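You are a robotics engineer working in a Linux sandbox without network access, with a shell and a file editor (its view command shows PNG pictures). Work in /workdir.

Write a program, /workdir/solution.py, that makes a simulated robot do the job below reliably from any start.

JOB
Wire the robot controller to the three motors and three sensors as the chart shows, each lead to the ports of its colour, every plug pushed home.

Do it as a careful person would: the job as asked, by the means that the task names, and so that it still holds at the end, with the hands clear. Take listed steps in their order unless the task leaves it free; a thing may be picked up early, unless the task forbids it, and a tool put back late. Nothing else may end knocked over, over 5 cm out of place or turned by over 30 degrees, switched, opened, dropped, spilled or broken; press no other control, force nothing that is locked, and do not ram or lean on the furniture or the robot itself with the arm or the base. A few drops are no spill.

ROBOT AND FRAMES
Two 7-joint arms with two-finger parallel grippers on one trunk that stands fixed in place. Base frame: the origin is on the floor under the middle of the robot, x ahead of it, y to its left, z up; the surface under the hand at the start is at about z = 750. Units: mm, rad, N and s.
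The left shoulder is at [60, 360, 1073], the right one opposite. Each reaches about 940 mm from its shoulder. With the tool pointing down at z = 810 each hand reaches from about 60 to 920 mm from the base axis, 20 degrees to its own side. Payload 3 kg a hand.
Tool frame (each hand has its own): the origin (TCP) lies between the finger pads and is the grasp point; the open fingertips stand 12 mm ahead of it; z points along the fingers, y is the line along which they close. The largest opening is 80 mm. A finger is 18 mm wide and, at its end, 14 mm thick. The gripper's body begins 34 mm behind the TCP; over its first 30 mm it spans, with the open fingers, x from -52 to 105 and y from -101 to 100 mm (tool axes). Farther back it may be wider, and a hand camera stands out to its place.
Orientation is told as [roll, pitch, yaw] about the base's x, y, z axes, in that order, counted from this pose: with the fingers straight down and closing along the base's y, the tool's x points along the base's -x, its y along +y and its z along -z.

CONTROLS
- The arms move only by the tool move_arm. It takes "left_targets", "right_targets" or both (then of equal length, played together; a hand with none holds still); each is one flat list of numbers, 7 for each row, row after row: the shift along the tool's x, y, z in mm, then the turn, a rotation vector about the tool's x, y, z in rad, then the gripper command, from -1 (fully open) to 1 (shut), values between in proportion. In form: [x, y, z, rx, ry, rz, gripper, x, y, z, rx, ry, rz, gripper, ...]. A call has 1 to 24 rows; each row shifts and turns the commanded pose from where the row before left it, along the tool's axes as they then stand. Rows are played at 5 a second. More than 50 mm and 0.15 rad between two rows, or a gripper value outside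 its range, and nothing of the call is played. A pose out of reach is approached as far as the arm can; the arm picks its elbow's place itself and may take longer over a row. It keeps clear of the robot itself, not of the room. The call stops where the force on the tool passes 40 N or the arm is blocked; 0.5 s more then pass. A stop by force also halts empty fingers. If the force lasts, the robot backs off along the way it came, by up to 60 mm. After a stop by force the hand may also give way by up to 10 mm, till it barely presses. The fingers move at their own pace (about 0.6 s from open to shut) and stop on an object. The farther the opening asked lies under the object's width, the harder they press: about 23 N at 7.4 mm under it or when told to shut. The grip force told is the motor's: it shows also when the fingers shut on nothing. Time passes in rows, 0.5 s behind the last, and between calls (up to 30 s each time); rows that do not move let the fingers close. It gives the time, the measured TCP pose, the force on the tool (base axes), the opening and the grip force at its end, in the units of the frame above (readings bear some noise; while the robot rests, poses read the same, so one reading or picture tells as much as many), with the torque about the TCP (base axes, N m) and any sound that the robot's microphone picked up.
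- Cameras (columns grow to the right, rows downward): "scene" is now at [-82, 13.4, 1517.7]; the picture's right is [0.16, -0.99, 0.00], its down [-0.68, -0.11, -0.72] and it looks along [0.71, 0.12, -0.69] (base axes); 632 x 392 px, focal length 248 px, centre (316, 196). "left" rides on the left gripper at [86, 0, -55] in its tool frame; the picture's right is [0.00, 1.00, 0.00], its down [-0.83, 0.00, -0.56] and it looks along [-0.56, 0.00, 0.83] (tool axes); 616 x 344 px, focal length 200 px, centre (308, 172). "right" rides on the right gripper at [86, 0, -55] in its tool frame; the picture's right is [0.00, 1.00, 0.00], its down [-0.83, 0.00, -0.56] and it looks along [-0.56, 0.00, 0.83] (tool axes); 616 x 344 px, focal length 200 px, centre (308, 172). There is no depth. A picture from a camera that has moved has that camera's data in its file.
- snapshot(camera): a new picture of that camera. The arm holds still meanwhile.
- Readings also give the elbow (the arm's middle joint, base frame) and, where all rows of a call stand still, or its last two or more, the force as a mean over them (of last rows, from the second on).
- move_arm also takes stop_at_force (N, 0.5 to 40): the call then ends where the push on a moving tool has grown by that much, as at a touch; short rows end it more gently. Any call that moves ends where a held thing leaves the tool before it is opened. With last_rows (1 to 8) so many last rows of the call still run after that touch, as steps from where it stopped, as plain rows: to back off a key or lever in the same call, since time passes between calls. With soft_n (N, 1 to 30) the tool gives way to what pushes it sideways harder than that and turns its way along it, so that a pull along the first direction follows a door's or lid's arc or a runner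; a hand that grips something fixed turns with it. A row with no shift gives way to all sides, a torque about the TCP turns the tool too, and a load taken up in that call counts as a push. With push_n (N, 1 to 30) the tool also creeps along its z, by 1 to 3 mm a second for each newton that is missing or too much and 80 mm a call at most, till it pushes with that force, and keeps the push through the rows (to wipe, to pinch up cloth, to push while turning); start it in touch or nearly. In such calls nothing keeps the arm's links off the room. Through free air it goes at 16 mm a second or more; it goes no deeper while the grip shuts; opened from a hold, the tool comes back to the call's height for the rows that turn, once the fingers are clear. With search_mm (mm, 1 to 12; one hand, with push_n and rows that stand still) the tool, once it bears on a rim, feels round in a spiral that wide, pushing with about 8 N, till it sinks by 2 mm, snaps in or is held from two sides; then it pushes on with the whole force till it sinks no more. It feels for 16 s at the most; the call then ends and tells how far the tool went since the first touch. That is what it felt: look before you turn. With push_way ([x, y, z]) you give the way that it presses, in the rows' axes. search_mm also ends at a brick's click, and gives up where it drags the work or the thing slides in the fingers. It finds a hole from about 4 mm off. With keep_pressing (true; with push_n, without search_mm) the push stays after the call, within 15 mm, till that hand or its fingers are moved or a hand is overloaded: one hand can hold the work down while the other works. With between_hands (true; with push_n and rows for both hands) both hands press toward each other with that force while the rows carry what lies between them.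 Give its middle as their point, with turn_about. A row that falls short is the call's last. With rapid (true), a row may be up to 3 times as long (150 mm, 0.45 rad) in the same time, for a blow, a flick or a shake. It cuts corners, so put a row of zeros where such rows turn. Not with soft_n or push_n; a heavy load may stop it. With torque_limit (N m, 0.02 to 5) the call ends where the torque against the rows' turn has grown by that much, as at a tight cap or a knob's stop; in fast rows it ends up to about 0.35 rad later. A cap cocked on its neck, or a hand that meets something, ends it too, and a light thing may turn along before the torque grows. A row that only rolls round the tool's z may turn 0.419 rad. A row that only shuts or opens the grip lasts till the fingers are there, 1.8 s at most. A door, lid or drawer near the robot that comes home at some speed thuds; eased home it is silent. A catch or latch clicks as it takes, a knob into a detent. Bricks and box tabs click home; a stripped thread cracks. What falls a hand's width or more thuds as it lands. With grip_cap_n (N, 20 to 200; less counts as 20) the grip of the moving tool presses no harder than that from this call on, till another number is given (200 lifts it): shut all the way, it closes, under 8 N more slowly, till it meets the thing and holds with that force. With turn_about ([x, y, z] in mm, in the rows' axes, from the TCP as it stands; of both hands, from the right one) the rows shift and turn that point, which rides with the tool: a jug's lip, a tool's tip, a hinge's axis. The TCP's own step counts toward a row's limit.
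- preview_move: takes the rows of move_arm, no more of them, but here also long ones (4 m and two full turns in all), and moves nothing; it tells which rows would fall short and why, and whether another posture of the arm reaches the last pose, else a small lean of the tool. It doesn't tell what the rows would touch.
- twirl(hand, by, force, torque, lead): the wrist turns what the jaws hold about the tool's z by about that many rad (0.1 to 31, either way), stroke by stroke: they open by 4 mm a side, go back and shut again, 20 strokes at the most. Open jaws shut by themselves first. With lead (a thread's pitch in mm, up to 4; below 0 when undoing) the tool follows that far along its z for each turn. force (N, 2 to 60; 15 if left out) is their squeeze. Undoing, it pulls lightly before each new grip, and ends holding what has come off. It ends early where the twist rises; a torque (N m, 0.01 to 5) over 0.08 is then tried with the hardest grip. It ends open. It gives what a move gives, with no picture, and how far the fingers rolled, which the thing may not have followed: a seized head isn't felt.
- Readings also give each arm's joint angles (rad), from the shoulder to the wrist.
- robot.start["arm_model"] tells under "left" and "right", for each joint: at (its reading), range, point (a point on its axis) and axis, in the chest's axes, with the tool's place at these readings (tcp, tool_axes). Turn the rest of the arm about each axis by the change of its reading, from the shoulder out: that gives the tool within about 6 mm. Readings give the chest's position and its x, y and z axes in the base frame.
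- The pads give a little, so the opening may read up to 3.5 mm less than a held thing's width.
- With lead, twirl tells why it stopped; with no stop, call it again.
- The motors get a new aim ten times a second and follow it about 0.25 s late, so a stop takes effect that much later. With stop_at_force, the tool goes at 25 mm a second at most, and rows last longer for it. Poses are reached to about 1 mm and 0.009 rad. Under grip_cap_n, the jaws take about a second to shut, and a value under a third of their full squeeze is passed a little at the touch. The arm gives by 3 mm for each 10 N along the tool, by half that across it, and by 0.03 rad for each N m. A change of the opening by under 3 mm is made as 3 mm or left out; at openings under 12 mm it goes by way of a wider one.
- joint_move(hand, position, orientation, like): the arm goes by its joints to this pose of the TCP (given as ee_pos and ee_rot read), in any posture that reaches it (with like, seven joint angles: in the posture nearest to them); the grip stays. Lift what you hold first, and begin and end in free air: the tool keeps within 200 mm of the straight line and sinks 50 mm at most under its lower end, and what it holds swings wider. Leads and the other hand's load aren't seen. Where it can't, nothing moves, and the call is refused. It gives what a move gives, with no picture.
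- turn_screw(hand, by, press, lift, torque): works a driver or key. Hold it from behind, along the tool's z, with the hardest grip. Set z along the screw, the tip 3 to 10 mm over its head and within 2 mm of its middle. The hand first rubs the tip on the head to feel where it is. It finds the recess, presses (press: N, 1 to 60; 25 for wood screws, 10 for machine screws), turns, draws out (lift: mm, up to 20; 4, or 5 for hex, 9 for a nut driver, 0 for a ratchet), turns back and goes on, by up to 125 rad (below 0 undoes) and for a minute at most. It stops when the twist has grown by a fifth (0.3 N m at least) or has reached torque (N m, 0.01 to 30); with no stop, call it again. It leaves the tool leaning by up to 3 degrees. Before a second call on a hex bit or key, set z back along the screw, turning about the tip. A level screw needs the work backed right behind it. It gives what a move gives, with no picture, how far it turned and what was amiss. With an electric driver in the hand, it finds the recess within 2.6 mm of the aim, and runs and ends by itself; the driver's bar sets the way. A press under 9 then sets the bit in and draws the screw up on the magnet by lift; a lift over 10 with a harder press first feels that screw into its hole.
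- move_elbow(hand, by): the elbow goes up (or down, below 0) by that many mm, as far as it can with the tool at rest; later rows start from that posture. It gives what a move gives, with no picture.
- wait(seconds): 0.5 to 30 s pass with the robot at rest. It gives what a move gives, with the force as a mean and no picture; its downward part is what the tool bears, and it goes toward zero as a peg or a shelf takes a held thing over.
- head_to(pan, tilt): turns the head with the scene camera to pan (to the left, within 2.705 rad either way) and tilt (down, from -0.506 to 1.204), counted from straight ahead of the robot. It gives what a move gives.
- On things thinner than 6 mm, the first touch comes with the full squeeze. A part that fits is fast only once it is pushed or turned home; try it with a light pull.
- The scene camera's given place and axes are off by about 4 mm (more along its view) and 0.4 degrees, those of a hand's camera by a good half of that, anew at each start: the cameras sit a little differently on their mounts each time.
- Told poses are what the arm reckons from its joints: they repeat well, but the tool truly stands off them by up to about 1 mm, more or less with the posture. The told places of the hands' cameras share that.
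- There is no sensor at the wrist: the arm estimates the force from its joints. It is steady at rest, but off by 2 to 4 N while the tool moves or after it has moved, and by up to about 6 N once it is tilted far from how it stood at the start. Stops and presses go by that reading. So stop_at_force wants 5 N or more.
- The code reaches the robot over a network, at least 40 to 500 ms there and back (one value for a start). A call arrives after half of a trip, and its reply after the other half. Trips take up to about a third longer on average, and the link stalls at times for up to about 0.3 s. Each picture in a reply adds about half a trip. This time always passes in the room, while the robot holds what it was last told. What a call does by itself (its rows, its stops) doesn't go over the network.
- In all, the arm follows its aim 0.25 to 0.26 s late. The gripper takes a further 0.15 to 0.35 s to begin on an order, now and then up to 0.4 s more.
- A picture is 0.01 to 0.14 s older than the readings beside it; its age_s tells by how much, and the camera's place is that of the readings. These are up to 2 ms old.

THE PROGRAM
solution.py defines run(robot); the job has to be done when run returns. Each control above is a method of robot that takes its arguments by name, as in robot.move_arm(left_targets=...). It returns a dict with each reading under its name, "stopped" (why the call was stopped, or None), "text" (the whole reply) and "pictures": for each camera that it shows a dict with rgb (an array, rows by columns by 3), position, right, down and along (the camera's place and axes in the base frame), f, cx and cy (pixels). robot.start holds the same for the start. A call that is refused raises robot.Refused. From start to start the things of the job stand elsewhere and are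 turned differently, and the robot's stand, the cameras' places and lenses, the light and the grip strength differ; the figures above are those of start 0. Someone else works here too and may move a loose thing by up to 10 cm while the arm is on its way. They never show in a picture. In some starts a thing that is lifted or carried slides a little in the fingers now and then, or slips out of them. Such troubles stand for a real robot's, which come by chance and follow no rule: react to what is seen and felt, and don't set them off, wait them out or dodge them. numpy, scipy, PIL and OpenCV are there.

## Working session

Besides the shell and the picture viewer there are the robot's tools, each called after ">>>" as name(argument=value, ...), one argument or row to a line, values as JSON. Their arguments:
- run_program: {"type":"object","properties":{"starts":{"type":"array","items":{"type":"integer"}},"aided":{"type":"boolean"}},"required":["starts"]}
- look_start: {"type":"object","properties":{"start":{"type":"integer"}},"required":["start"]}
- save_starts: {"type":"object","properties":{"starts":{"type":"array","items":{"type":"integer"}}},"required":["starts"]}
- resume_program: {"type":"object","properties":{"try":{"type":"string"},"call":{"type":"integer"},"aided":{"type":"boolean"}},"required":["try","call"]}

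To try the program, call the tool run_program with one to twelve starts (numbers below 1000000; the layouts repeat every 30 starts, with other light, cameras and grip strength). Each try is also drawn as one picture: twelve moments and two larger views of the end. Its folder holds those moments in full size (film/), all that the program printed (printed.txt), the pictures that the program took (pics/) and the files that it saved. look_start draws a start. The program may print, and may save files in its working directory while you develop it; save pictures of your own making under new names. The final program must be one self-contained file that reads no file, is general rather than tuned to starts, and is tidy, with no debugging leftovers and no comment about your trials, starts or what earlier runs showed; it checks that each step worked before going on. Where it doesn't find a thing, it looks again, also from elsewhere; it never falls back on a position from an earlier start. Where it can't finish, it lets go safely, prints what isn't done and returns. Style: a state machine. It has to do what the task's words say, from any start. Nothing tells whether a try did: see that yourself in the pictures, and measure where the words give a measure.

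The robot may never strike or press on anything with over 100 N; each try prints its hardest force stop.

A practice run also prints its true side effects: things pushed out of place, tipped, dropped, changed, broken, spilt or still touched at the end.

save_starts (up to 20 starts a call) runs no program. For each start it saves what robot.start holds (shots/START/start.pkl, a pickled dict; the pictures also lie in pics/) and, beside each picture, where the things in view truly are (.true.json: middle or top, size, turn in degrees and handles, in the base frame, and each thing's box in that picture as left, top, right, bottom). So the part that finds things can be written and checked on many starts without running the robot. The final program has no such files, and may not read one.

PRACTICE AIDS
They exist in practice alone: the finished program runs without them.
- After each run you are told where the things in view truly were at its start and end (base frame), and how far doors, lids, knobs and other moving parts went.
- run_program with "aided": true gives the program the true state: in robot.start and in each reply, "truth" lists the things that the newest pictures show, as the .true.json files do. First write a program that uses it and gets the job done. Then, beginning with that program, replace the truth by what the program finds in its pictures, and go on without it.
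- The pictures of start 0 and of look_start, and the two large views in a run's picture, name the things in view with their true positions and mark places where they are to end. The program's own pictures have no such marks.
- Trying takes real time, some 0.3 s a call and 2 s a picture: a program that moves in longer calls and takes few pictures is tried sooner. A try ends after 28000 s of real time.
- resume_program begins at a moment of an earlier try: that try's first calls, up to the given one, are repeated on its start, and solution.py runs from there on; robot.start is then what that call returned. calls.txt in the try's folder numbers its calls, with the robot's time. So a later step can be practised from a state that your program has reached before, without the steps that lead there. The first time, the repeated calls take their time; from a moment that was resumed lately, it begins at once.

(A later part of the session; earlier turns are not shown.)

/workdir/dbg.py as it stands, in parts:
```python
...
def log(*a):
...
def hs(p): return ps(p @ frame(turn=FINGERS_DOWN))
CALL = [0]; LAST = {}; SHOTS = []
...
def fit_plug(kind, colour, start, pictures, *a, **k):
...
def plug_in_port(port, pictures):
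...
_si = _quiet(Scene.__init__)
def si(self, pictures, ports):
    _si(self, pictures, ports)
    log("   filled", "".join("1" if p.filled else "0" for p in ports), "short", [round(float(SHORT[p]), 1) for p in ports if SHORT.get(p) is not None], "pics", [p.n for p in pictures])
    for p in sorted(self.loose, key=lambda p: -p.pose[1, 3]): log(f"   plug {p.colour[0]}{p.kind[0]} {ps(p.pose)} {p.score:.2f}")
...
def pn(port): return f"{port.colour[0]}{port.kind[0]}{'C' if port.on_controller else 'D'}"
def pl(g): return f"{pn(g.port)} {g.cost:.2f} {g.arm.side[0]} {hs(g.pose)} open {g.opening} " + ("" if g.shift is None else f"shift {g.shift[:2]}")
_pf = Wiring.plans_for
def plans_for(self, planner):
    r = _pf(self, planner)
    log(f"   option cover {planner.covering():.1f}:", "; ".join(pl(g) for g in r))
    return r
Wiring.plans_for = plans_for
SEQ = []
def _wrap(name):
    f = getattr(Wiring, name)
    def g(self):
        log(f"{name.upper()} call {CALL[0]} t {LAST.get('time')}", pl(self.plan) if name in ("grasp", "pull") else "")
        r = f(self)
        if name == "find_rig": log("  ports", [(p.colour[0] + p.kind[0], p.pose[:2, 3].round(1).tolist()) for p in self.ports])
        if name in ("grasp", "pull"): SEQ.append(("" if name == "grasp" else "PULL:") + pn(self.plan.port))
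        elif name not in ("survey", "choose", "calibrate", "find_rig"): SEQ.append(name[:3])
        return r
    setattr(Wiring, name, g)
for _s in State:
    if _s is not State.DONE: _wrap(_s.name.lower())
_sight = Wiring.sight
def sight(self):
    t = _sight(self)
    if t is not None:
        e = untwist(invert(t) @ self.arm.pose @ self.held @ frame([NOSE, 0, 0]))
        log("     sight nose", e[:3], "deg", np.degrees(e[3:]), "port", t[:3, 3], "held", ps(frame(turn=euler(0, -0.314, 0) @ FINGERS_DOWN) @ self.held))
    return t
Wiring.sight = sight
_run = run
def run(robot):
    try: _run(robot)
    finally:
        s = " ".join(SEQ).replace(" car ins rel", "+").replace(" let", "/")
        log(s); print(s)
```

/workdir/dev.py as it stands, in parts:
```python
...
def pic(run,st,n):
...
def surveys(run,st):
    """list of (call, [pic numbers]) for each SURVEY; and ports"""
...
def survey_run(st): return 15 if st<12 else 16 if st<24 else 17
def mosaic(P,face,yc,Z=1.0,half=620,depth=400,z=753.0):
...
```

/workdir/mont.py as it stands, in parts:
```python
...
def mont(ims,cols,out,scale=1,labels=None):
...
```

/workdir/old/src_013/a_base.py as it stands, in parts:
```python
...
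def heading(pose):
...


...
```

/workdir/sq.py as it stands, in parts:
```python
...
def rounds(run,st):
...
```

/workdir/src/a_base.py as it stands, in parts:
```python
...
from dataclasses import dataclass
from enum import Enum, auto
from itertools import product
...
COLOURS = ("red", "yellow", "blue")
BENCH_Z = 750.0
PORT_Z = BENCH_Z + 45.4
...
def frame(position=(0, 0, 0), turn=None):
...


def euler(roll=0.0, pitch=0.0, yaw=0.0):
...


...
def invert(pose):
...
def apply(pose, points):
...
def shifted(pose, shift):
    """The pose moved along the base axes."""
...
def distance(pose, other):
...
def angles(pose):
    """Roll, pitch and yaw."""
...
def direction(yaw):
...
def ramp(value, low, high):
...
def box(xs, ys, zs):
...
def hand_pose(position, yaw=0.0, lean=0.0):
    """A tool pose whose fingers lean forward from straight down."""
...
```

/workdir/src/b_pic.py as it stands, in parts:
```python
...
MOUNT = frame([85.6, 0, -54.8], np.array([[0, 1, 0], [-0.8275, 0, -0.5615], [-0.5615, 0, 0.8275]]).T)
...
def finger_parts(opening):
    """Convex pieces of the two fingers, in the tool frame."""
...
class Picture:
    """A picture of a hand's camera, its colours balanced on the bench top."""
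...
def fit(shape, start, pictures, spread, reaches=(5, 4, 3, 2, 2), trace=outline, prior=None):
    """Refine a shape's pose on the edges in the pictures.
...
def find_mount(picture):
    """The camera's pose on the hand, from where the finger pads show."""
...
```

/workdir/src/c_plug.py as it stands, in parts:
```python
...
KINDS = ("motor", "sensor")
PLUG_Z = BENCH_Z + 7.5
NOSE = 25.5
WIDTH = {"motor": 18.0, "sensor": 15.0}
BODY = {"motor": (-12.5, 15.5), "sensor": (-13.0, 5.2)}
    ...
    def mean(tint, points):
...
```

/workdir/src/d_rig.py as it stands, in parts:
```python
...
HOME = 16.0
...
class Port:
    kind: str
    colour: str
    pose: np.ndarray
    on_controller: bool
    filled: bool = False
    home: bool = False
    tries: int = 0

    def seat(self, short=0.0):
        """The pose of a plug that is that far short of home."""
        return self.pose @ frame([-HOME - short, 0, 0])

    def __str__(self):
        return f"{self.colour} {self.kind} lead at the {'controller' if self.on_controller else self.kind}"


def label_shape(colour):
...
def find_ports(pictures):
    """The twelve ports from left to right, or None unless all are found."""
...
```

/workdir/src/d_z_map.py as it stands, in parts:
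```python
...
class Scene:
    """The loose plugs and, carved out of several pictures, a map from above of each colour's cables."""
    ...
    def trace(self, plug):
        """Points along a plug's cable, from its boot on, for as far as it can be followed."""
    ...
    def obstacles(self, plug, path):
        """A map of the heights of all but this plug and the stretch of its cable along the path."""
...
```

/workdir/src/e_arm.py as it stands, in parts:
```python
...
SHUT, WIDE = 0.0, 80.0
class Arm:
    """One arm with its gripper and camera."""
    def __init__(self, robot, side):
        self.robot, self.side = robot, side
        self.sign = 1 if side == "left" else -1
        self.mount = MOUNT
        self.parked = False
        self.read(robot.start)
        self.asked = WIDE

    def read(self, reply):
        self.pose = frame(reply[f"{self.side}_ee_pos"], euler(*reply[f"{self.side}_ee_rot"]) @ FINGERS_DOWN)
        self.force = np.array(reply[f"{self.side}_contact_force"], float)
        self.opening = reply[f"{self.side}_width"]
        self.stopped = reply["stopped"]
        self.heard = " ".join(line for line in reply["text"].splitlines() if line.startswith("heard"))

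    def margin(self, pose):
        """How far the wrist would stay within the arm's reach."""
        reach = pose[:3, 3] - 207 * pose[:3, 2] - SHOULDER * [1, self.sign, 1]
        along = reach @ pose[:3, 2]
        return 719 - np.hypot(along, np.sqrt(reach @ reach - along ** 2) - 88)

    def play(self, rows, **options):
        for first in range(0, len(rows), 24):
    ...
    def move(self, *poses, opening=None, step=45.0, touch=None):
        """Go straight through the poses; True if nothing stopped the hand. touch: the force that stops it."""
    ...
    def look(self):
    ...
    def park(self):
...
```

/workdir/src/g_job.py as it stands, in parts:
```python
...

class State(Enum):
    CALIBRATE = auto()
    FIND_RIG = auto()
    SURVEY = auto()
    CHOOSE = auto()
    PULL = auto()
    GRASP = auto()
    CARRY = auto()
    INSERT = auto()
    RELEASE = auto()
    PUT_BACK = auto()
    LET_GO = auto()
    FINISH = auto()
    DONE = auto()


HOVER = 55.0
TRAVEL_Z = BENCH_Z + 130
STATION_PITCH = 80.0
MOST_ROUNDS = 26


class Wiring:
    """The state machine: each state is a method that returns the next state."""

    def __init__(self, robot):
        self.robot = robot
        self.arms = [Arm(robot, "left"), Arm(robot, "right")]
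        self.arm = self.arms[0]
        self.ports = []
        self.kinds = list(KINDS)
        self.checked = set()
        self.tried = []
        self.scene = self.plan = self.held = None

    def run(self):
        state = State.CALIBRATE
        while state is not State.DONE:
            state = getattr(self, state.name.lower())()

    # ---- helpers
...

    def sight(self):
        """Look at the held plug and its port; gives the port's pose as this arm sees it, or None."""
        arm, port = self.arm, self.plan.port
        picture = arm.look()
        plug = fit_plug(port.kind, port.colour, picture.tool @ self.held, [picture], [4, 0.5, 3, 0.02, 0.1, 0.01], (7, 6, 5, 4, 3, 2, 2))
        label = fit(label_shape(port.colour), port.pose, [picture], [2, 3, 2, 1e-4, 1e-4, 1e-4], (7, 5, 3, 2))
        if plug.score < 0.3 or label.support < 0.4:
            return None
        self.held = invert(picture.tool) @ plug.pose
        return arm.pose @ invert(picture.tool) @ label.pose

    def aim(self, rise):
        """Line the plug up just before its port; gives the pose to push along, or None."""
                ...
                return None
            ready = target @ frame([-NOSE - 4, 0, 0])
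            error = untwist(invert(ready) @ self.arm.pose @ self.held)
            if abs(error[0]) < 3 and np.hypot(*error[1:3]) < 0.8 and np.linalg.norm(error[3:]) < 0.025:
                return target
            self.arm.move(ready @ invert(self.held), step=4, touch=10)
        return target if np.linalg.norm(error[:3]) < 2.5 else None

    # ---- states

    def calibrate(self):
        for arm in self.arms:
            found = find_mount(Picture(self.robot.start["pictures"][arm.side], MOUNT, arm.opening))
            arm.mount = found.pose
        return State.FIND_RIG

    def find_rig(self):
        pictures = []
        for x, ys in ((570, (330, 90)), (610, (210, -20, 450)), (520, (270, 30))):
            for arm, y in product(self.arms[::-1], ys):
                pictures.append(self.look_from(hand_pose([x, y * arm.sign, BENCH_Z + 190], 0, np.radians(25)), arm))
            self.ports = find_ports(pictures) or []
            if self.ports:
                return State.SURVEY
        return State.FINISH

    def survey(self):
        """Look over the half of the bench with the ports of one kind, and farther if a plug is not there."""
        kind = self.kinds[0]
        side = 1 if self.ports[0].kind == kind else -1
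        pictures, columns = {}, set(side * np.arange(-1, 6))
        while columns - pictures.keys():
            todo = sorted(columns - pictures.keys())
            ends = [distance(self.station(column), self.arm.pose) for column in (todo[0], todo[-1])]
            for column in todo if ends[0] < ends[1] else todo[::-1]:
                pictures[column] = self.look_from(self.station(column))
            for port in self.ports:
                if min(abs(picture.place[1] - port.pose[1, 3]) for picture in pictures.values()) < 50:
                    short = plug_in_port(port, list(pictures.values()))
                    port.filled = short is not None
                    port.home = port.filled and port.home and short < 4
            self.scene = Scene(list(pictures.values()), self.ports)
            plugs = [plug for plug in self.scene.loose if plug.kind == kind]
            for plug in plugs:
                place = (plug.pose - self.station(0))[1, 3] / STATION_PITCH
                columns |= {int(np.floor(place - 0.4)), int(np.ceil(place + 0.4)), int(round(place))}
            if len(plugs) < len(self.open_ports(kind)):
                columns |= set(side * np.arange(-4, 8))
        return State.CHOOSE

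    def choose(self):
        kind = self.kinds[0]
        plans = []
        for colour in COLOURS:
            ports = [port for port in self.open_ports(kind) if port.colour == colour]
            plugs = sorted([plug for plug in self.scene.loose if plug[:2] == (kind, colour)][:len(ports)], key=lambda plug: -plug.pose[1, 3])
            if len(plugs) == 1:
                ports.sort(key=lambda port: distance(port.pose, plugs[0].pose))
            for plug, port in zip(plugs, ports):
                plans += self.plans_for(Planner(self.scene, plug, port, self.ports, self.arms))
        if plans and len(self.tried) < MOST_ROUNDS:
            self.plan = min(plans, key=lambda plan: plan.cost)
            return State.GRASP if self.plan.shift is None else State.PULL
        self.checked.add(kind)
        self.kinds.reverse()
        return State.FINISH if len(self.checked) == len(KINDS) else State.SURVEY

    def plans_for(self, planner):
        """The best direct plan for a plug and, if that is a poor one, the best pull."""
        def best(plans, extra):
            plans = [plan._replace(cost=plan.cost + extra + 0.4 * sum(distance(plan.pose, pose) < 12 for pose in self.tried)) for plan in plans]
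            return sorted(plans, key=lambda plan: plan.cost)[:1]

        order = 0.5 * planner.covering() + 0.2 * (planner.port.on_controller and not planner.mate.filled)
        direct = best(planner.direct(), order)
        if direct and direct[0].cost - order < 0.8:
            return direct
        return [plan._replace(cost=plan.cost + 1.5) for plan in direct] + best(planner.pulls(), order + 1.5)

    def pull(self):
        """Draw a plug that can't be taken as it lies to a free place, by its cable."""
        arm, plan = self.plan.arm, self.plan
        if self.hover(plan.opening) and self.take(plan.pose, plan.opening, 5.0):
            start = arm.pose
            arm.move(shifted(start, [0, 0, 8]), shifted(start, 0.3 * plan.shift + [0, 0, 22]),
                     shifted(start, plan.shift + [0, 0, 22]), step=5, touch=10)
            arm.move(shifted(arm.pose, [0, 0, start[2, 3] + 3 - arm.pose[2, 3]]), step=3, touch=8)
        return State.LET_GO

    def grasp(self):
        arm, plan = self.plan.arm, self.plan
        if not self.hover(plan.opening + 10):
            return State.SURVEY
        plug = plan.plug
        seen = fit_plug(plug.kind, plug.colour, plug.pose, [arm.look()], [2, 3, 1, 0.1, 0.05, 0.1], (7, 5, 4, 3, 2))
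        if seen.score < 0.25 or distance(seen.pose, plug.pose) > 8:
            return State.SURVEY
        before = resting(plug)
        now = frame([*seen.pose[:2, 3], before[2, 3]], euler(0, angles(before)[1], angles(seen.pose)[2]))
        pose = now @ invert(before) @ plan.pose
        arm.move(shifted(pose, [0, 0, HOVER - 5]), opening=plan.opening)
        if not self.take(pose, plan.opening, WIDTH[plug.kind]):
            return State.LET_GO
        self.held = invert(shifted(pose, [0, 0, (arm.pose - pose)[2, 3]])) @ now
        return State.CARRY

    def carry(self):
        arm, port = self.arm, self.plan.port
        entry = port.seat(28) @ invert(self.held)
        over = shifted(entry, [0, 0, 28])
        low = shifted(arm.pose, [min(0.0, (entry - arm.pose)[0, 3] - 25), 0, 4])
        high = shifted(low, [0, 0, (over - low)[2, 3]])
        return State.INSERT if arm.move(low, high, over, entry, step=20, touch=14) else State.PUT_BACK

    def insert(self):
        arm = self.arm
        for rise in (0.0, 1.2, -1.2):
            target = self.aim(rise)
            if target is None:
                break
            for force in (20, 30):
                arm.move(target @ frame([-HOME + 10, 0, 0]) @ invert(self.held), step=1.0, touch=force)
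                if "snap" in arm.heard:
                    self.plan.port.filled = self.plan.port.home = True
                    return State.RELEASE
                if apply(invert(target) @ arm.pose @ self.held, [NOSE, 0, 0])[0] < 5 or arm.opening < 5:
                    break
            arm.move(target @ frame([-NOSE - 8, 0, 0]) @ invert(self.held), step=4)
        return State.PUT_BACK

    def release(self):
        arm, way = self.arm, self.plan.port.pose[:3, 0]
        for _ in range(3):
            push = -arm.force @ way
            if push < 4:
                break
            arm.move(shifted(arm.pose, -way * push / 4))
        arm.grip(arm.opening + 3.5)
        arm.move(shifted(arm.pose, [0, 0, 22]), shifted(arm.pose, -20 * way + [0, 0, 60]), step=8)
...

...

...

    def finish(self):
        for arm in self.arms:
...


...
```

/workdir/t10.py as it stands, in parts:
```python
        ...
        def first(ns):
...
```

```bash
cd /workdir && cat > src/f_plan.py <<'EOF'


# ---------------------------------------------------------------- ways to take a plug

RIG_HEIGHT = 100.0
CABLE_LENGTH = 430.0
FLOOR = BENCH_Z + 1.2
OVER_CABLES = BENCH_Z + 5.6
TRACK_STEP = 3.0
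FLAT = np.radians(3)
MOST_YAW = 2.1
HAND_HULL = np.vstack([box(np.linspace(-20, 20, 9), np.linspace(-100, 100, 41), [-34]),
                       box((-52, -40, -28), (-15, 0, 15), [-47])])

# The fingers land at way[0], slide on to way[-1], shut, and draw the plug back by retreat.
# Then the hand lays it down at goal or, where there is no goal, takes it to the port.
Plan = namedtuple("Plan", "cost plug port arm opening way retreat goal")


def resting(plug):
    """The pose in which the jaws will hold a plug: unrolled, and flat if it lies on the bench."""
    (x, y, z), (_, pitch, yaw) = plug.pose[:3, 3], angles(plug.pose)
    if z < PLUG_Z + 2.5:
        z, pitch = PLUG_Z, 0.0
    return frame([x, y, z], euler(0, pitch, yaw))


def grasp_pose(point, floor, yaw, lean):
    """The hand over a point, its fingertips at the height of floor."""
    return hand_pose([point[0], point[1], floor + 9 * np.sin(lean) + 12 * np.cos(lean)], yaw, lean)


def rig_clearance(pose, opening, ports, with_plugs=True):
    """The least gap between the hand and the rig with the plugs that are in it."""
    to_rig = invert(ports[0].pose)
    points = apply(to_rig @ pose, np.vstack([HAND_HULL] + finger_parts(opening)))
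    span = apply(to_rig, ports[-1].pose[:3, 3])[1]
    gap = np.max([-points[:, 0], points[:, 1] - 40, span - 40 - points[:, 1],
                  points[:, 2] + PORT_Z - BENCH_Z - RIG_HEIGHT], axis=0).min()
    for port in ports:
        if port.filled and with_plugs and distance(port.pose, pose) < 170:
            offset = points - apply(to_rig, port.pose[:3, 3])
            for length, radius in ((29, 10), (45, 4)):
                nearest = np.clip(offset[:, :1], -length, 0) * [1, 0, 0]
                gap = min(gap, np.linalg.norm(offset - nearest, axis=1).min() - radius)
    return gap


class Planner:
    """The ways to get one loose plug nearer to its port.

    The track is a line from ahead of the nose through the plug and on along its cable. The fingers
    land astride it where there is room and slide along it, which pushes other leads out of the way.
    """

    def __init__(self, scene, plug, port, ports, arms, earlier):
        self.scene, self.plug, self.port, self.ports, self.arms = scene, plug, port, ports, arms
        self.earlier = [plan for plan in earlier if plan.port is port]
        self.mate = next(other for other in ports if other is not port and (other.kind, other.colour) == plug[:2])
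        self.pose = resting(plug)
        self.place, self.yaw, self.width = self.pose[:3, 3], angles(self.pose)[2], WIDTH[plug.kind]
        self.path = scene.trace(plug)
        self.heights = scene.obstacles(plug, self.path)
        line = np.vstack([apply(self.pose, [[60, 0, 0], [0, 0, 0]]), self.path])
        lengths = np.r_[0, np.cumsum(np.linalg.norm(np.diff(line, axis=0), axis=1))] - 60
        self.backs = np.arange(-45, max(lengths[-1] - 9, 25), TRACK_STEP)
        ahead, self.track, behind = (np.transpose([np.interp(self.backs + k, lengths, axis) for axis in line.T]) for k in (-12, 0, 12))
        self.yaws = np.unwrap(np.arctan2(*(ahead - behind).T[1::-1]))
        self.crowd = cache(lambda opening, floor: self.crowding(self.track, self.yaws, opening, floor))

    def crowding(self, points, yaws, opening, floor, margin=0.0):
        """How much is in the way of the fingers at these points: about 1 for a cable across one finger."""
        layer = (self.heights > 0) * ramp(self.heights + BENCH_Z - floor, -1.5, 1.5).astype(np.float32)
        side = opening / 2 + 15 + margin
        ahead, aside, _ = box(np.arange(-9 - margin, 12.1 + margin, 1.5), np.linspace(-side, side, int(side / 0.75)), [0]).T[..., None]
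        spots = points[:, None] + ahead * direction(yaws)[..., None, :] + aside * direction(yaws + np.pi / 2)[..., None, :]
        return self.scene.read(layer, spots) @ np.where(np.abs(aside[:, 0]) < opening / 2, 2.0, 1.0) / 45

    def repeats(self, points, end):
        """How often the fingers have landed (end 0) or shut (end -1) at these points before."""
        return sum(np.linalg.norm((points - plan.way[end][:3, 3])[..., :2], axis=-1) < 10 for plan in self.earlier)

    def strain(self, arm, *poses):
        """How ill the arm is suited to these poses."""
        margin = min(arm.margin(pose) for pose in poses)
        across = max(-arm.sign * pose[1, 3] for pose in poses)
        tries = sum(plan.arm is arm for plan in self.earlier)
        return np.inf if margin < 6 else 0.3 * ramp(margin, 40, 6) + 0.4 * ramp(across, 0, 300) + 0.05 * min(tries, 4)

    def clear(self, opening, *poses):
        return all(rig_clearance(pose, opening, self.ports) > 3 for pose in poses)

    def approach(self, index, floor, yaw, lean):
        """The best (cost, opening, way, retreat) for fingers that are to shut at that index of the track, or None."""
        grip = grasp_pose(self.track[index], floor, yaw, lean)
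        swept = np.cumsum(self.crowd(self.width + 8, FLOOR))
        slide = 0.2 + 0.01 * np.abs(swept - swept[index]) + 0.003 * np.abs(self.backs - self.backs[index]) + 0.2 * (self.backs < 0)
        thickness = np.where((self.backs > -37) & (self.backs < 24), self.width, 11)
        options = []
        for opening in (16, self.width + 5, self.width + 8, self.width + 12):
            costs = 2 * self.crowd(opening, FLOOR) + slide
            costs[index] = 2 * self.crowd(opening, floor)[index]
            costs += 0.14 * ramp(opening - thickness, 12, 5) + 0.4 * self.repeats(self.track, 0)
            options += [(costs[start], start, opening) for start in np.flatnonzero(opening >= thickness + 5)]
        half_turns = np.pi * np.round((yaw - self.yaws[index]) / np.pi)
        above = self.scene.read(self.heights, self.track[:, None] + np.outer((-6, 0, 6), direction(self.yaw + np.pi / 2))).max(axis=1) > 7
        for (cost, start, opening), tilt in product(sorted(options)[:80], (FLAT, lean)):
            stops = range(start, index, 4 if start < index else -4)
            way = [grasp_pose(self.track[k], FLOOR, self.yaws[k] + half_turns, tilt) for k in stops] + [grip]
            if self.clear(max(opening, self.width + 8) if stops else opening, *way[-2:], way[0]):
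                riding = self.backs[above & (self.backs > -NOSE - 6) & (self.backs < self.backs[start] + 10)]
                retreat = np.clip(riding.max() + NOSE + 12, 20, 70) if riding.size else 0.0
                cost += 0.004 * retreat + 0.3 * (tilt > FLAT) + 0.25 * self.repeats(self.track[index], -1)
                return cost, opening, way, retreat * -direction(self.yaw)
        return None

    def direct(self):
        """Plans that take the plug by its body to the port."""
        if abs(self.yaw) > MOST_YAW or self.plug.kind == "motor" and abs(np.sin(angles(self.plug.pose)[0])) > 0.65:
            return
        for index, high in product(np.flatnonzero((self.backs >= 3) & (self.backs <= 9)), range(1 + (self.plug.kind == "motor"))):
            floor = max(self.track[index, 2] - 6.3, OVER_CABLES if high else FLOOR)
            options = []
            for lean in np.radians([13, 18, 22, 25]):
                grip = grasp_pose(self.track[index], floor, self.yaw, lean)
                pushed = self.port.seat() @ invert(self.pose) @ grip
                if self.clear(self.width + 5, grip) and rig_clearance(pushed, self.width, self.ports, False) > 3:
                    options += [(self.strain(arm, grip, shifted(pushed, [6, 0, 0])) + abs(lean - 0.31), lean, arm) for arm in self.arms]
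            cost, lean, arm = min(options, key=lambda option: option[0], default=(np.inf, None, None))
            found = cost < np.inf and self.approach(index, floor, self.yaw, lean)
            if found:
                yield Plan(cost + found[0] + 0.02 * (self.backs[index] - 3) + 0.3 * high, self.plug, self.port, arm, *found[1:], None)

    def places(self, yaw):
        """Shifts of the plug over the bench, and how badly it would lie after each, with that heading."""
        shifts = np.vstack([far * direction(np.linspace(0, 2 * np.pi, 24, endpoint=False)) for far in range(30, 151, 15)])
        costs = sum(self.crowding(self.place + shifts, yaw, self.width + 12, FLOOR, margin) / 3 for margin in (0, 6, 14))
        out = -apply(invert(self.port.pose), self.place + shifts)[:, 0]
        costs += 3 * ramp(out, 85 + 50 * abs(np.sin(yaw)), 50) + 3 * ramp(out, 220, 300) + 0.002 * np.linalg.norm(shifts, axis=1)
        grip = grasp_pose(self.place, FLOOR, yaw, 0.38)
        pushed = grasp_pose(self.port.seat(-3)[:3, 3], PORT_Z - 6.3, 0.0, 0.38)
        able = [arm for arm in self.arms if arm.margin(pushed) > 6] or self.arms
        costs += [ramp(max(arm.margin(shifted(grip, shift)) for arm in able), 30, -90) * 4 for shift in shifts]
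        if self.mate.filled:
            span = np.linalg.norm(self.place + shifts - self.mate.seat()[:3, 3], axis=1)
            costs += 5 * ramp(span, CABLE_LENGTH - 110, CABLE_LENGTH - 40)
        return shifts, costs

    def moves(self):
        """Plans that take the plug, or its cable as near to it as may be, and lay it down in a better place."""
        turn = np.clip(np.clip(self.yaw, -0.9, 0.9) - self.yaw, -1.2, 1.2)
        shifts, costs = self.places(self.yaw + turn)
        for index in np.flatnonzero((self.backs == 6) | (self.backs >= 24) & (self.backs % 12 == 0)):
            point, slack = self.track[index], max(self.backs[index] - 24, 0)
            chord = (self.place - point) / np.linalg.norm(self.place - point)
            sway = np.linalg.norm(shifts + np.maximum(-shifts @ chord, 0)[:, None] * chord, axis=1)
            total = costs + sway * slack / 6000 + 0.008 * slack
            shift = shifts[total.argmin()]
            motion = frame(self.place + shift, euler(yaw=turn * (slack < 30))) @ frame(-self.place)
            floor = max(point[2] - 6.3, FLOOR) if slack < 30 else BENCH_Z + 0.3
            options = []
            for lean, skew in product((FLAT, 0.3), (0, -0.4, 0.4)):
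                yaw = (self.yaws[index] + np.pi / 2) % np.pi - np.pi / 2 + skew
                grip = grasp_pose(point, floor, yaw, lean)
                if self.clear(self.width + 5, grip, motion @ grip):
                    options += [(self.strain(arm, grip, motion @ grip) + abs(skew) + lean * slack / 30, yaw, lean, arm) for arm in self.arms]
            cost, yaw, lean, arm = min(options, key=lambda option: option[0], default=(np.inf, None, None, None))
            found = cost < np.inf and self.approach(index, floor, yaw, lean)
            if found:
                yield Plan(1.5 + total.min() + cost + found[0], self.plug, self.port, arm, *found[1:], motion @ found[2][-1])

    def best(self):
        """The cheapest plan, or None."""
        plans = list(self.direct())
        if all(plan.cost > 1.5 for plan in plans):
            plans += self.moves()
        return min(plans, key=lambda plan: plan.cost, default=None)


# ---------------------------------------------------------------- the order of the plugs

def leg(end, other, seated):
    """Roughly where a lead runs from one end to its bend, given where its other end is."""
    half = (other - end) / 2
    out = np.array([-abs(half[1]), half[0] * np.sign(half[1])])
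    bend = half + out * np.sqrt(max((CABLE_LENGTH / 2) ** 2 / (half @ half + 1) - 1, 0))
    share = np.linspace(0.1, 1, 20)
    return end + bend * np.c_[share, share ** (1.8 if seated else 1)]


def pushed_place(second, first):
    """Where a plug is left when the other end of its stiff lead has been taken to its port."""
    ahead, aside, _ = apply(invert(first.pose), first.port.seat()[:3, 3])
    return second.place + 0.7 * max(ahead - abs(aside), 0) * (first is not second) * direction(second.yaw)


def troubles_ahead(planners):
    """For each plug: how many will lie under a cable or at the rig's foot, if it goes first and the rest in the best order."""
    every = np.arange(len(planners))
    mates = [next((j for j in every if planners[j].port is planner.mate), i) for i, planner in enumerate(planners)]
    places = np.array([[planner.place, pushed_place(planner, planners[mate])] for planner, mate in zip(planners, mates)])[..., :2]
    cover = np.zeros((len(every), 2, 2, len(every), 2))
    for i, (planner, mate) in enumerate(zip(planners, mates)):
        seat, mate_seat = planner.port.seat()[:2, 3], planner.mate.seat()[:2, 3]
        legs = ((planner.path[:, :2], leg(places[i, 1], mate_seat, False)),
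                (leg(seat, places[mate, 1], True), leg(seat, mate_seat, True)))
        for done, mate_done in product((0, 1), repeat=2):
            gaps = np.linalg.norm(places[:, :, None] - legs[done][mate_done], axis=-1).min(axis=-1)
            cover[i, done, mate_done] = ramp(gaps, 45, 18)
        cover[i, :, :, i] = 1.5 * ramp(seat[0] - places[i, :, 0], 45, 10)

    @cache
    def troubles(done):
        second = np.array(done)[mates]
        now = cover[every, done, second][:, every, second].sum(axis=0)
        return {i: now[i] + min(troubles(done[:i] + (1,) + done[i + 1:]).values(), default=0.0) for i in every if not done[i]}

    return list(troubles((0,) * len(every)).values()) if planners else []
EOF
sed -i 's/^from enum import Enum, auto$/from enum import Enum, auto\nfrom functools import cache/' src/a_base.py; python --version
python - <<'EOF'
s=open('/workdir/src/g_job.py').read()
head=s[:s.index("class State")]
sight=s[s.index("    def sight(self):"):s.index("    # ---- states")]
new=head+'''class State(Enum):
    CALIBRATE = auto()
    FIND_RIG = auto()
    SURVEY = auto()
    CHOOSE = auto()
    APPROACH = auto()
    GRASP = auto()
    MOVE_ASIDE = auto()
    CARRY = auto()
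    INSERT = auto()
    PRESS = auto()
    RELEASE = auto()
    PUT_BACK = auto()
    LET_GO = auto()
    FINISH = auto()
    DONE = auto()


HOVER = 55.0
TRAVEL_Z = BENCH_Z + 130
STATION_PITCH = 80.0
ALL_COLUMNS = range(-6, 7)
MOST_ROUNDS = 32


class Wiring:
    """The state machine: each state is a method that returns the next state."""

    def __init__(self, robot):
        self.robot = robot
        self.arms = [Arm(robot, "left"), Arm(robot, "right")]
        self.arm = self.arms[0]
        self.ports = []
        self.earlier = []
        self.columns = set(ALL_COLUMNS)
        self.scene = self.plan = self.port = self.held = None

    def run(self):
        state = State.CALIBRATE
        while state is not State.DONE:
            state = getattr(self, state.name.lower())()

    # ---- helpers

    def use(self, arm):
        """Make this the working arm, with the other out of its way."""
        for other in self.arms:
            if other is not arm:
                other.park()
        self.arm = arm
        return arm

    def arm_for(self, pose):
        """The working arm if it gets there with ease, else the better placed one."""
        if self.arm.margin(pose) > 15 and self.arm.sign * pose[1, 3] > -150:
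            return self.arm
        return max(self.arms, key=lambda arm: arm.margin(pose))

    def look_from(self, pose, arm=None):
        arm = self.use(arm or self.arm_for(pose))
        arm.move(arm.above(TRAVEL_Z), pose, opening=WIDE)
        return arm.look()

    def station(self, column):
        """A place to look at the bench from; the columns count to the left from the rig's middle."""
        away, lean = ((215, -8), (125, 4))[column % 2]
        x, y, _ = np.mean([port.pose[:3, 3] for port in self.ports], axis=0) + [-away, STATION_PITCH * column, 0]
        return hand_pose([x, y, BENCH_Z + 175], 0, np.radians(lean))

    def columns_over(self, poses):
        """The columns from which all that lies between these poses is well seen."""
        places = [(pose - self.station(0))[1, 3] / STATION_PITCH for pose in poses]
        return set(range(int(np.floor(min(places) - 0.6)), int(np.ceil(max(places) + 0.6)) + 1)) if places else set()

    def hover(self, arm, pose, opening):
        """Bring the arm over a pose; True if it got there."""
        over = shifted(pose, [0, 0, HOVER])
        for _ in range(2):
            self.use(arm).move(arm.above(TRAVEL_Z), shifted(pose, [0, 0, max(HOVER, TRAVEL_Z - pose[2, 3])]), over, opening=opening)
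            if distance(arm.pose, over) < 4:
                return True
            arm.park()
        return False

    def land(self, pose, opening):
        """Bring the open fingers down to the pose; True if nothing kept them from it."""
        arm = self.arm
        arm.move(shifted(pose, [0, 0, HOVER - 5]), opening=opening, step=20)
        if arm.move(shifted(pose, [0, 0, 22]), step=5, touch=8):
            arm.move(pose, step=2, touch=8)
        return distance(arm.pose, pose) < 6

    def find_again(self, spread, reaches):
        """The planned plug's resting pose, from a fresh picture; None if it is not there."""
        plug = self.plan.plug
        seen = fit_plug(plug.kind, plug.colour, plug.pose, [self.arm.look()], spread, reaches)
        before = resting(plug)
        now = frame([*seen.pose[:2, 3], before[2, 3]], euler(0, angles(before)[1], angles(seen.pose)[2]))
        return now if seen.score > min(0.25, plug.score / 2) else None

    def push(self, pose, force):
        """Push slowly toward a pose up to that force; True if the plug snapped home."""
        self.arm.move(pose, step=1.0, touch=force)
        if "snap" in self.arm.heard:
            self.port.filled = self.port.home = True
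        return self.port.home

'''+sight.replace("self.plan.port","self.port")+'''    # ---- states

    def calibrate(self):
        for arm in self.arms:
            found = find_mount(Picture(self.robot.start["pictures"][arm.side], MOUNT, arm.opening))
            arm.mount = found.pose
        return State.FIND_RIG

    def find_rig(self):
        pictures = []
        for x, ys in ((570, (330, 90)), (610, (210, -20, 450)), (520, (270, 30))):
            for arm, y in product(self.arms[::-1], ys):
                pictures.append(self.look_from(hand_pose([x, y * arm.sign, BENCH_Z + 190], 0, np.radians(25)), arm))
            self.ports = find_ports(pictures) or []
            if self.ports:
                return State.SURVEY
        return State.FINISH

    def survey(self):
        """Look over the part of the bench where work is left, and farther if a plug is not there."""
        pops = sum(arm.take_pops() for arm in self.arms)
        if pops or all(port.home for port in self.ports):
            self.columns |= set(ALL_COLUMNS)
        pictures, were_home = {}, sum(port.home for port in self.ports)
        while self.columns - pictures.keys():
            for column in sorted(self.columns - pictures.keys(), key=lambda column: -self.arm.sign * column):
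                pictures[column] = self.look_from(self.station(column))
            for port in self.ports:
                if min(abs(picture.place[1] - port.pose[1, 3]) for picture in pictures.values()) < 50:
                    short = plug_in_port(port, list(pictures.values()))
                    port.filled = short is not None
                    port.home = port.filled and port.home and short < 4
            self.scene = Scene(list(pictures.values()), self.ports)
            self.columns |= self.columns_over([plug.pose for plug in self.scene.loose])
            if len(self.scene.plugs) < len(self.ports):
                self.columns |= set(range(-8, 9))
        if pops > were_home - sum(port.home for port in self.ports):
            for port in self.ports:
                port.home = False
        return State.CHOOSE

    def choose(self):
        for port in self.ports:
            if port.filled and not port.home and port.presses < 3:
                self.port = port
                return State.PRESS
        planners = []
        for lead in product(KINDS, COLOURS):
            ports = [port for port in self.ports if (port.kind, port.colour) == lead and not port.filled]
            plugs = sorted([plug for plug in self.scene.loose if plug[:2] == lead][:len(ports)], key=lambda plug: -plug.pose[1, 3])
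            if len(plugs) == 1:
                ports.sort(key=lambda port: distance(port.pose, plugs[0].pose))
            planners += [Planner(self.scene, plug, port, self.ports, self.arms, self.earlier) for plug, port in zip(plugs, ports)]
        options = [(trouble + 0.6 * plan.cost - 0.2 * planner.mate.filled + 0.1 * (plan.arm is not self.arm), plan)
                   for planner, trouble in zip(planners, troubles_ahead(planners)) if (plan := planner.best())]
        if not options or len(self.earlier) >= MOST_ROUNDS:
            return State.FINISH
        self.plan = min(options, key=lambda option: option[0])[1]
        self.port = self.plan.port
        self.earlier.append(self.plan)
        self.columns = self.columns_over([plug.pose for plug in self.scene.loose] + [port.pose for port in self.ports if not port.home])
        return State.APPROACH

    def approach(self):
        """Go over the plug, see that it is still there, and correct the plan by what is seen."""
        plan = self.plan
        if not self.hover(plan.arm, plan.way[-1], WIDTH[plan.plug.kind] + 22):
            return State.SURVEY
        if distance(plan.way[-1], plan.plug.pose) < 45:
            before, now = resting(plan.plug), self.find_again([2, 3, 1, 0.1, 0.05, 0.1], (7, 5, 4, 3, 2))
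            if now is None or distance(now, before) > 8:
                return State.SURVEY
            way = [shifted(pose, (now - before)[:3, 3]) for pose in plan.way[:-1]] + [now @ invert(before) @ plan.way[-1]]
            self.plan = plan._replace(way=way, plug=plan.plug._replace(pose=now @ invert(before) @ plan.plug.pose))
        return State.GRASP

    def grasp(self):
        arm, plan = self.arm, self.plan
        width, pose, grip = WIDTH[plan.plug.kind], resting(plan.plug), plan.way[-1]
        if not self.land(plan.way[0], plan.opening):
            return State.LET_GO
        if len(plan.way) > 1:
            arm.grip(max(plan.opening, width + 8))
            arm.move(*plan.way[1:], step=3, touch=10)
            now = self.find_again([8, 2, 2, 0.1, 0.1, 0.1], (12, 9, 7, 5, 4, 3, 2)) if plan.goal is None else None
            if now is not None:
                pose, grip = now, shifted(grip, (now - pose)[:3, 3])
                if rig_clearance(grip, arm.opening, self.ports) > 1:
                    arm.move(grip, step=3, touch=10)
        arm.grip(SHUT)
        if plan.goal is not None:
            return State.MOVE_ASIDE if arm.opening > 1.5 else State.LET_GO
        self.held = invert(arm.pose) @ frame(pose[:3, 3] + ((arm.pose - grip)[:3, 3] @ grip[:3, 1]) * grip[:3, 1], pose[:3, :3])
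        return State.CARRY if -2 < arm.opening - width < 0.8 and distance(arm.pose, grip) < 6 else State.LET_GO

    def move_aside(self):
        """Lay a plug that can't be wired as it lies in a better place."""
        arm, plan = self.arm, self.plan
        start = arm.pose
        back = shifted(start, plan.retreat + [0, 0, 4])
        arm.move(shifted(start, [0, 0, 4]), back, shifted(back, [0, 0, 14]), shifted(plan.goal, [0, 0, 18]), step=5, touch=10)
        arm.move(shifted(arm.pose, [0, 0, (start - arm.pose)[2, 3] + 1]), step=3, touch=8)
        return State.LET_GO

    def carry(self):
        """Draw the plug out from under what lies on it, then go sideways, which opens the lead's bend, then to the port."""
        arm = self.arm
        entry = self.port.seat(28) @ invert(self.held)
        over = shifted(entry, [0, 0, 28])
        back = shifted(arm.pose, self.plan.retreat + [0, 0, 4])
        low = shifted(back, [min(0.0, (entry - back)[0, 3] - 25), 0, 0])
        high = shifted(low, [0, 0, (over - low)[2, 3]])
        abreast = shifted(over, [0.7 * (low - over)[0, 3], 0, 0])
        arrived = arm.move(shifted(arm.pose, [0, 0, 4]), back, low, high, abreast, over, entry, step=20, touch=14)
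        return State.INSERT if arrived else State.PUT_BACK

    def insert(self):
        arm = self.arm
        for rise in (0.0, 1.2, -1.2):
            target = self.aim(rise)
            if target is None:
                break
            for force in (20, 30):
                if self.push(target @ frame([-HOME + 10, 0, 0]) @ invert(self.held), force):
                    return State.RELEASE
                if apply(invert(target) @ arm.pose @ self.held, [NOSE, 0, 0])[0] < 5 or arm.opening < 5:
                    break
            arm.move(target @ frame([-NOSE - 8, 0, 0]) @ invert(self.held), step=4)
        return State.PUT_BACK

    def press(self):
        """Push on the shoulders of a plug that is in its port but may not be home."""
        port = self.port
        port.presses += 1
        behind = hand_pose([BODY[port.kind][0] - 23, 0, 1], 0, np.radians(13))
        arm = self.arm_for(port.seat() @ behind)
        if not self.hover(arm, port.seat() @ behind, 22):
            return State.SURVEY
        label = fit(label_shape(port.colour), port.pose, [arm.look()], [2, 3, 2, 1e-4, 1e-4, 1e-4], (7, 5, 3, 2))
        start = (label.pose if label.support > 0.4 else port.pose) @ frame([-HOME, 0, 0]) @ behind
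        if self.land(start, 20):
            arm.grip(10)
            if not self.push(shifted(start, 26 * port.pose[:3, 0]), 26):
                port.home = bool(arm.stopped) and distance(arm.pose, start) > 9
        return State.RELEASE

    def release(self):
        arm, way = self.arm, self.port.pose[:3, 0]
        for _ in range(3):
            push = -arm.force @ way
            if push < 4:
                break
            arm.move(shifted(arm.pose, -way * push / 4))
        arm.grip(max(arm.opening + 3.5, 16))
        arm.move(shifted(arm.pose, [0, 0, 22]), shifted(arm.pose, -20 * way + [0, 0, 60]), step=8)
        return State.SURVEY

    def put_back(self):
        """Lay the plug down where it was taken, if it is still in the hand."""
        arm, grip = self.arm, self.plan.way[-1]
        if arm.opening > 5:
            height = max(arm.pose[2, 3], PORT_Z + 35)
            out = shifted(arm.pose, [min(0.0, (self.port.seat(30) - arm.pose)[0, 3]), 0, 0])
            spot = shifted(grip, [min(0.0, (self.port.seat(60) - grip)[0, 3]), 0, 0])
            arm.move(out, *(shifted(pose, [0, 0, height - pose[2, 3]]) for pose in (out, spot)), step=20, touch=14)
            arm.move(shifted(arm.pose, [0, 0, (spot - arm.pose)[2, 3] + 1]), step=3, touch=8)
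        return State.LET_GO

    def let_go(self):
        self.arm.grip(max(WIDTH[self.port.kind] + 8, self.arm.opening))
        self.arm.move(shifted(self.arm.pose, [0, 0, HOVER]), step=15)
        return State.SURVEY

'''+s[s.index("    def finish(self):"):]
open('/workdir/src/g_job.py','w').write(new)
s=open('/workdir/src/d_rig.py').read().replace("    tries: int = 0","    presses: int = 0"); open('/workdir/src/d_rig.py','w').write(s)
s=open('/workdir/src/e_arm.py').read()
s=s.replace('''        self.parked = False
        self.read(robot.start)''','''        self.parked = False
        self.pops = 0
        self.read(robot.start)''')
s=s.replace('''if line.startswith("heard"))

''','''if line.startswith("heard"))
        self.pops += self.heard.count("pop")

    def take_pops(self):
        """How many plugs were heard to pop out of their ports since this was last asked."""
        pops, self.pops = self.pops, 0
        return pops

''')
open('/workdir/src/e_arm.py','w').write(s)
s=open('/workdir/dbg.py').read()
a=s.index("def pl(g)"); b=s.index("_sight = ")
s=s[:a]+'''def pl(g):
    rel = invert(resting(g.plug))
    return (f"{pn(g.port)} {g.cost:.2f} {g.arm.side[0]} {hs(g.way[-1])} open {g.opening} back {-apply(rel, g.way[-1][:3, 3])[0]:.0f} land {-apply(rel, g.way[0][:3, 3])[0]:.0f} ret {np.linalg.norm(g.retreat):.0f}"
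            + ("" if g.goal is None else f" goal {hs(g.goal)}"))
OPT = []
_best = Planner.best
def best(self):
    r = _best(self); OPT.append(pl(r) if r else pn(self.port) + " none"); return r
Planner.best = best
_ta = troubles_ahead
TR = []
def troubles_ahead(planners):
    r = _ta(planners); TR[:] = r; OPT.clear(); return r
SEQ = []; ROUNDS = []
def _wrap(name):
    f = getattr(Wiring, name)
    def g(self):
        log(f"{name.upper()} call {CALL[0]} t {LAST.get('time')}", pl(self.plan) if name == "approach" else pn(self.port) if name == "press" else "")
        if name in ("approach", "press", "finish") and self.scene:
            p = self.plan if name == "approach" else None
            ROUNDS.append(dict(call=CALL[0], name=name, text=pl(p) if p else name, pics=self.scene.numbers, way=p and p.way, opening=p and p.opening, goal=p and p.goal, retreat=p and p.retreat,
                               plugs=[tuple(q) for q in self.scene.loose], filled=[q.filled for q in self.ports], port=self.port and self.ports.index(self.port), ports=[(q.kind, q.colour, q.pose, q.on_controller) for q in self.ports]))
            _pk.dump(ROUNDS, open("rounds.pkl", "wb"))
        r = f(self)
        if name == "choose":
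            for t, o in zip(TR, OPT): log(f"   option {t:.2f} {o}")
            OPT.clear()
        if name == "find_rig": log("  ports", [(p.colour[0] + p.kind[0], p.pose[:2, 3].round(1).tolist()) for p in self.ports])
        if name == "approach": SEQ.append(f"{len(ROUNDS) - 1}:" + ("" if self.plan.goal is None else "MV:") + pn(self.port) + ("~" if len(self.plan.way) > 1 else ""))
        elif name == "press": SEQ.append(f"{len(ROUNDS) - 1}:PRESS:" + pn(self.port))
        elif name not in ("survey", "choose", "calibrate", "find_rig"): SEQ.append(name[:3])
        return r
    setattr(Wiring, name, g)
for _s in State:
    if _s is not State.DONE: _wrap(_s.name.lower())
'''+s[b:]
s=s.replace('''    _si(self, pictures, ports)
''','''    _si(self, pictures, ports); self.numbers = [p.n for p in pictures]
''')
s=s.replace('''.replace(" car ins rel", "+").replace(" let", "/")''','''.replace(" gra car ins rel", "+").replace(" gra mov let", ">").replace(" let", "/")''')
open('/workdir/dbg.py','w').write(s)
EOF
./build.sh dev
cat > t14.py <<'EOF'
# offline planner test on old runs: RUN:START:round  or  s:START (initial survey)
import sys,time
from dev import *
import sq
class A(Arm):
    def __init__(s,side): s.side=side; s.sign=1 if side=='left' else -1
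arms=[A('left'),A('right')]
def draw(im,px,way,opening,goal,retreat):
    for T,op,col in ((way[0],opening,(255,255,255)),(way[-1],18,(255,160,0)))+(((goal,18,(255,0,255)),) if goal is not None else ()):
        F=frame(T[:3,3],euler(yaw=np.arctan2(-T[0,1],T[1,1])))
        for s in(-1,1): cv2.polylines(im,[px(apply(F,[[-8,s*op/2,0],[10,s*op/2,0],[10,s*(op/2+14),0],[-8,s*(op/2+14),0]]))],True,col,1)
    if np.linalg.norm(retreat): cv2.line(im,tuple(px(way[-1][:3,3]).tolist()),tuple(px(way[-1][:3,3]+retreat).tolist()),(0,0,0),1)
if __name__=='__main__':
  ims=[];lab=[]
  for spec in sq.a:
    if spec[0]=='s':
        st=int(spec[2:]); run=survey_run(st); S,ports=surveys(run,st); nums=S[0][1][1:-1]; yc=np.mean([p.pose[1,3] for p in ports])
    else:
        run,st,k=spec.split(':'); r=sq.rounds(run,st)[int(k)]; _,ports=surveys(run,st); nums=r['pics']; yc=r['pos'][1]
    P=[pic(run,st,n) for n in nums]
    for p in ports: p.filled=min(abs(q.place[1]-p.pose[1,3]) for q in P)<50 and plug_in_port(p,P) is not None
    t=time.time(); M=Scene(P,ports); t1=time.time()
    planners=[]
    for lead in product(KINDS,COLOURS):
        po=[port for port in ports if (port.kind, port.colour) == lead and not port.filled]
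        pl=sorted([plug for plug in M.loose if plug[:2] == lead][:len(po)], key=lambda plug: -plug.pose[1, 3])
        if len(pl)==1: po.sort(key=lambda port: distance(port.pose, pl[0].pose))
        planners+=[Planner(M,a,b,ports,arms,[]) for a,b in zip(pl,po)]
    T=troubles_ahead(planners); t2=time.time(); B=[p.best() for p in planners]
    print(spec,f'{t1-t:.1f} {t2-t1:.1f} {time.time()-t2:.1f}',' '.join(f"{p.port.colour[0]}{p.port.kind[0]}{'DC'[p.port.on_controller]}:{tr:.1f}/"+(f"{b.cost:.1f}{'~'*(len(b.way)>1)}{'M'*(b.goal is not None)}" if b else '-') for p,tr,b in zip(planners,T,B)))
    face=ports[0].pose[0,3]
    im,px=mosaic(P,face,yc,sq.Z,half=460 if spec[0]=='s' else 230,depth=300)
    for b in B:
        if b and (b.cost>0.35 or spec[0]!='s'): draw(im,px,b.way,b.opening,b.goal,b.retreat)
    ims.append(im);lab.append(spec)
  mont(ims,sq.cols,'v/a.png',1,lab)
EOF
python t14.py 14:0:3 14:0:6 14:0:11 14:0:13 14:0:14 14:0:17 14:4:22 14:1:4 14:5:11 -c 3 -z 1.1
```

```text
Python 3.13.15
1375 solution.py
14:0:3 3.7 0.1 0.4 rmD:1.2/0.0 rmC:0.6/0.0 ymD:0.4/0.0 ymC:0.7/0.4~ rsC:1.6/0.0 rsD:1.4/0.1 ysC:2.1/0.1 ysD:1.4/0.0 bsD:0.4/0.0
14:0:6 2.9 0.1 0.2 ymC:0.4/1.3~ rsC:1.6/0.0 rsD:1.4/0.1 ysC:2.2/0.1 ysD:1.4/0.0 bsD:0.4/0.0
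14:0:11 3.3 0.0 0.2 rsD:2.7/1.6M ysC:3.7/0.1 ysD:3.2/0.7~ bsC:3.1/1.0~
14:0:13 2.5 0.1 0.6 rsD:3.7/3.5~M ysD:4.8/0.9~ bsC:4.6/2.4~
14:0:14 2.5 0.1 0.8 rsD:4.0/3.4~M ysD:5.3/2.5M bsC:5.0/2.4~
14:0:17 2.4 0.0 0.4 ysD:0.8/2.3~ bsC:0.5/2.4~
14:4:22 1.8 0.0 0.2 ysC:0.0/2.0~
14:1:4 3.2 0.1 0.5 rmC:1.0/2.5~ ymC:0.2/0.5~ rsC:0.3/1.1~ rsD:1.0/0.0 ysC:1.7/0.0 ysD:0.0/0.0 bsD:0.0/0.0
14:5:11 2.7 0.0 0.4 rsC:0.6/1.6M ysC:2.0/1.2~ bsC:1.8/0.2 bsD:0.6/2.1~
```

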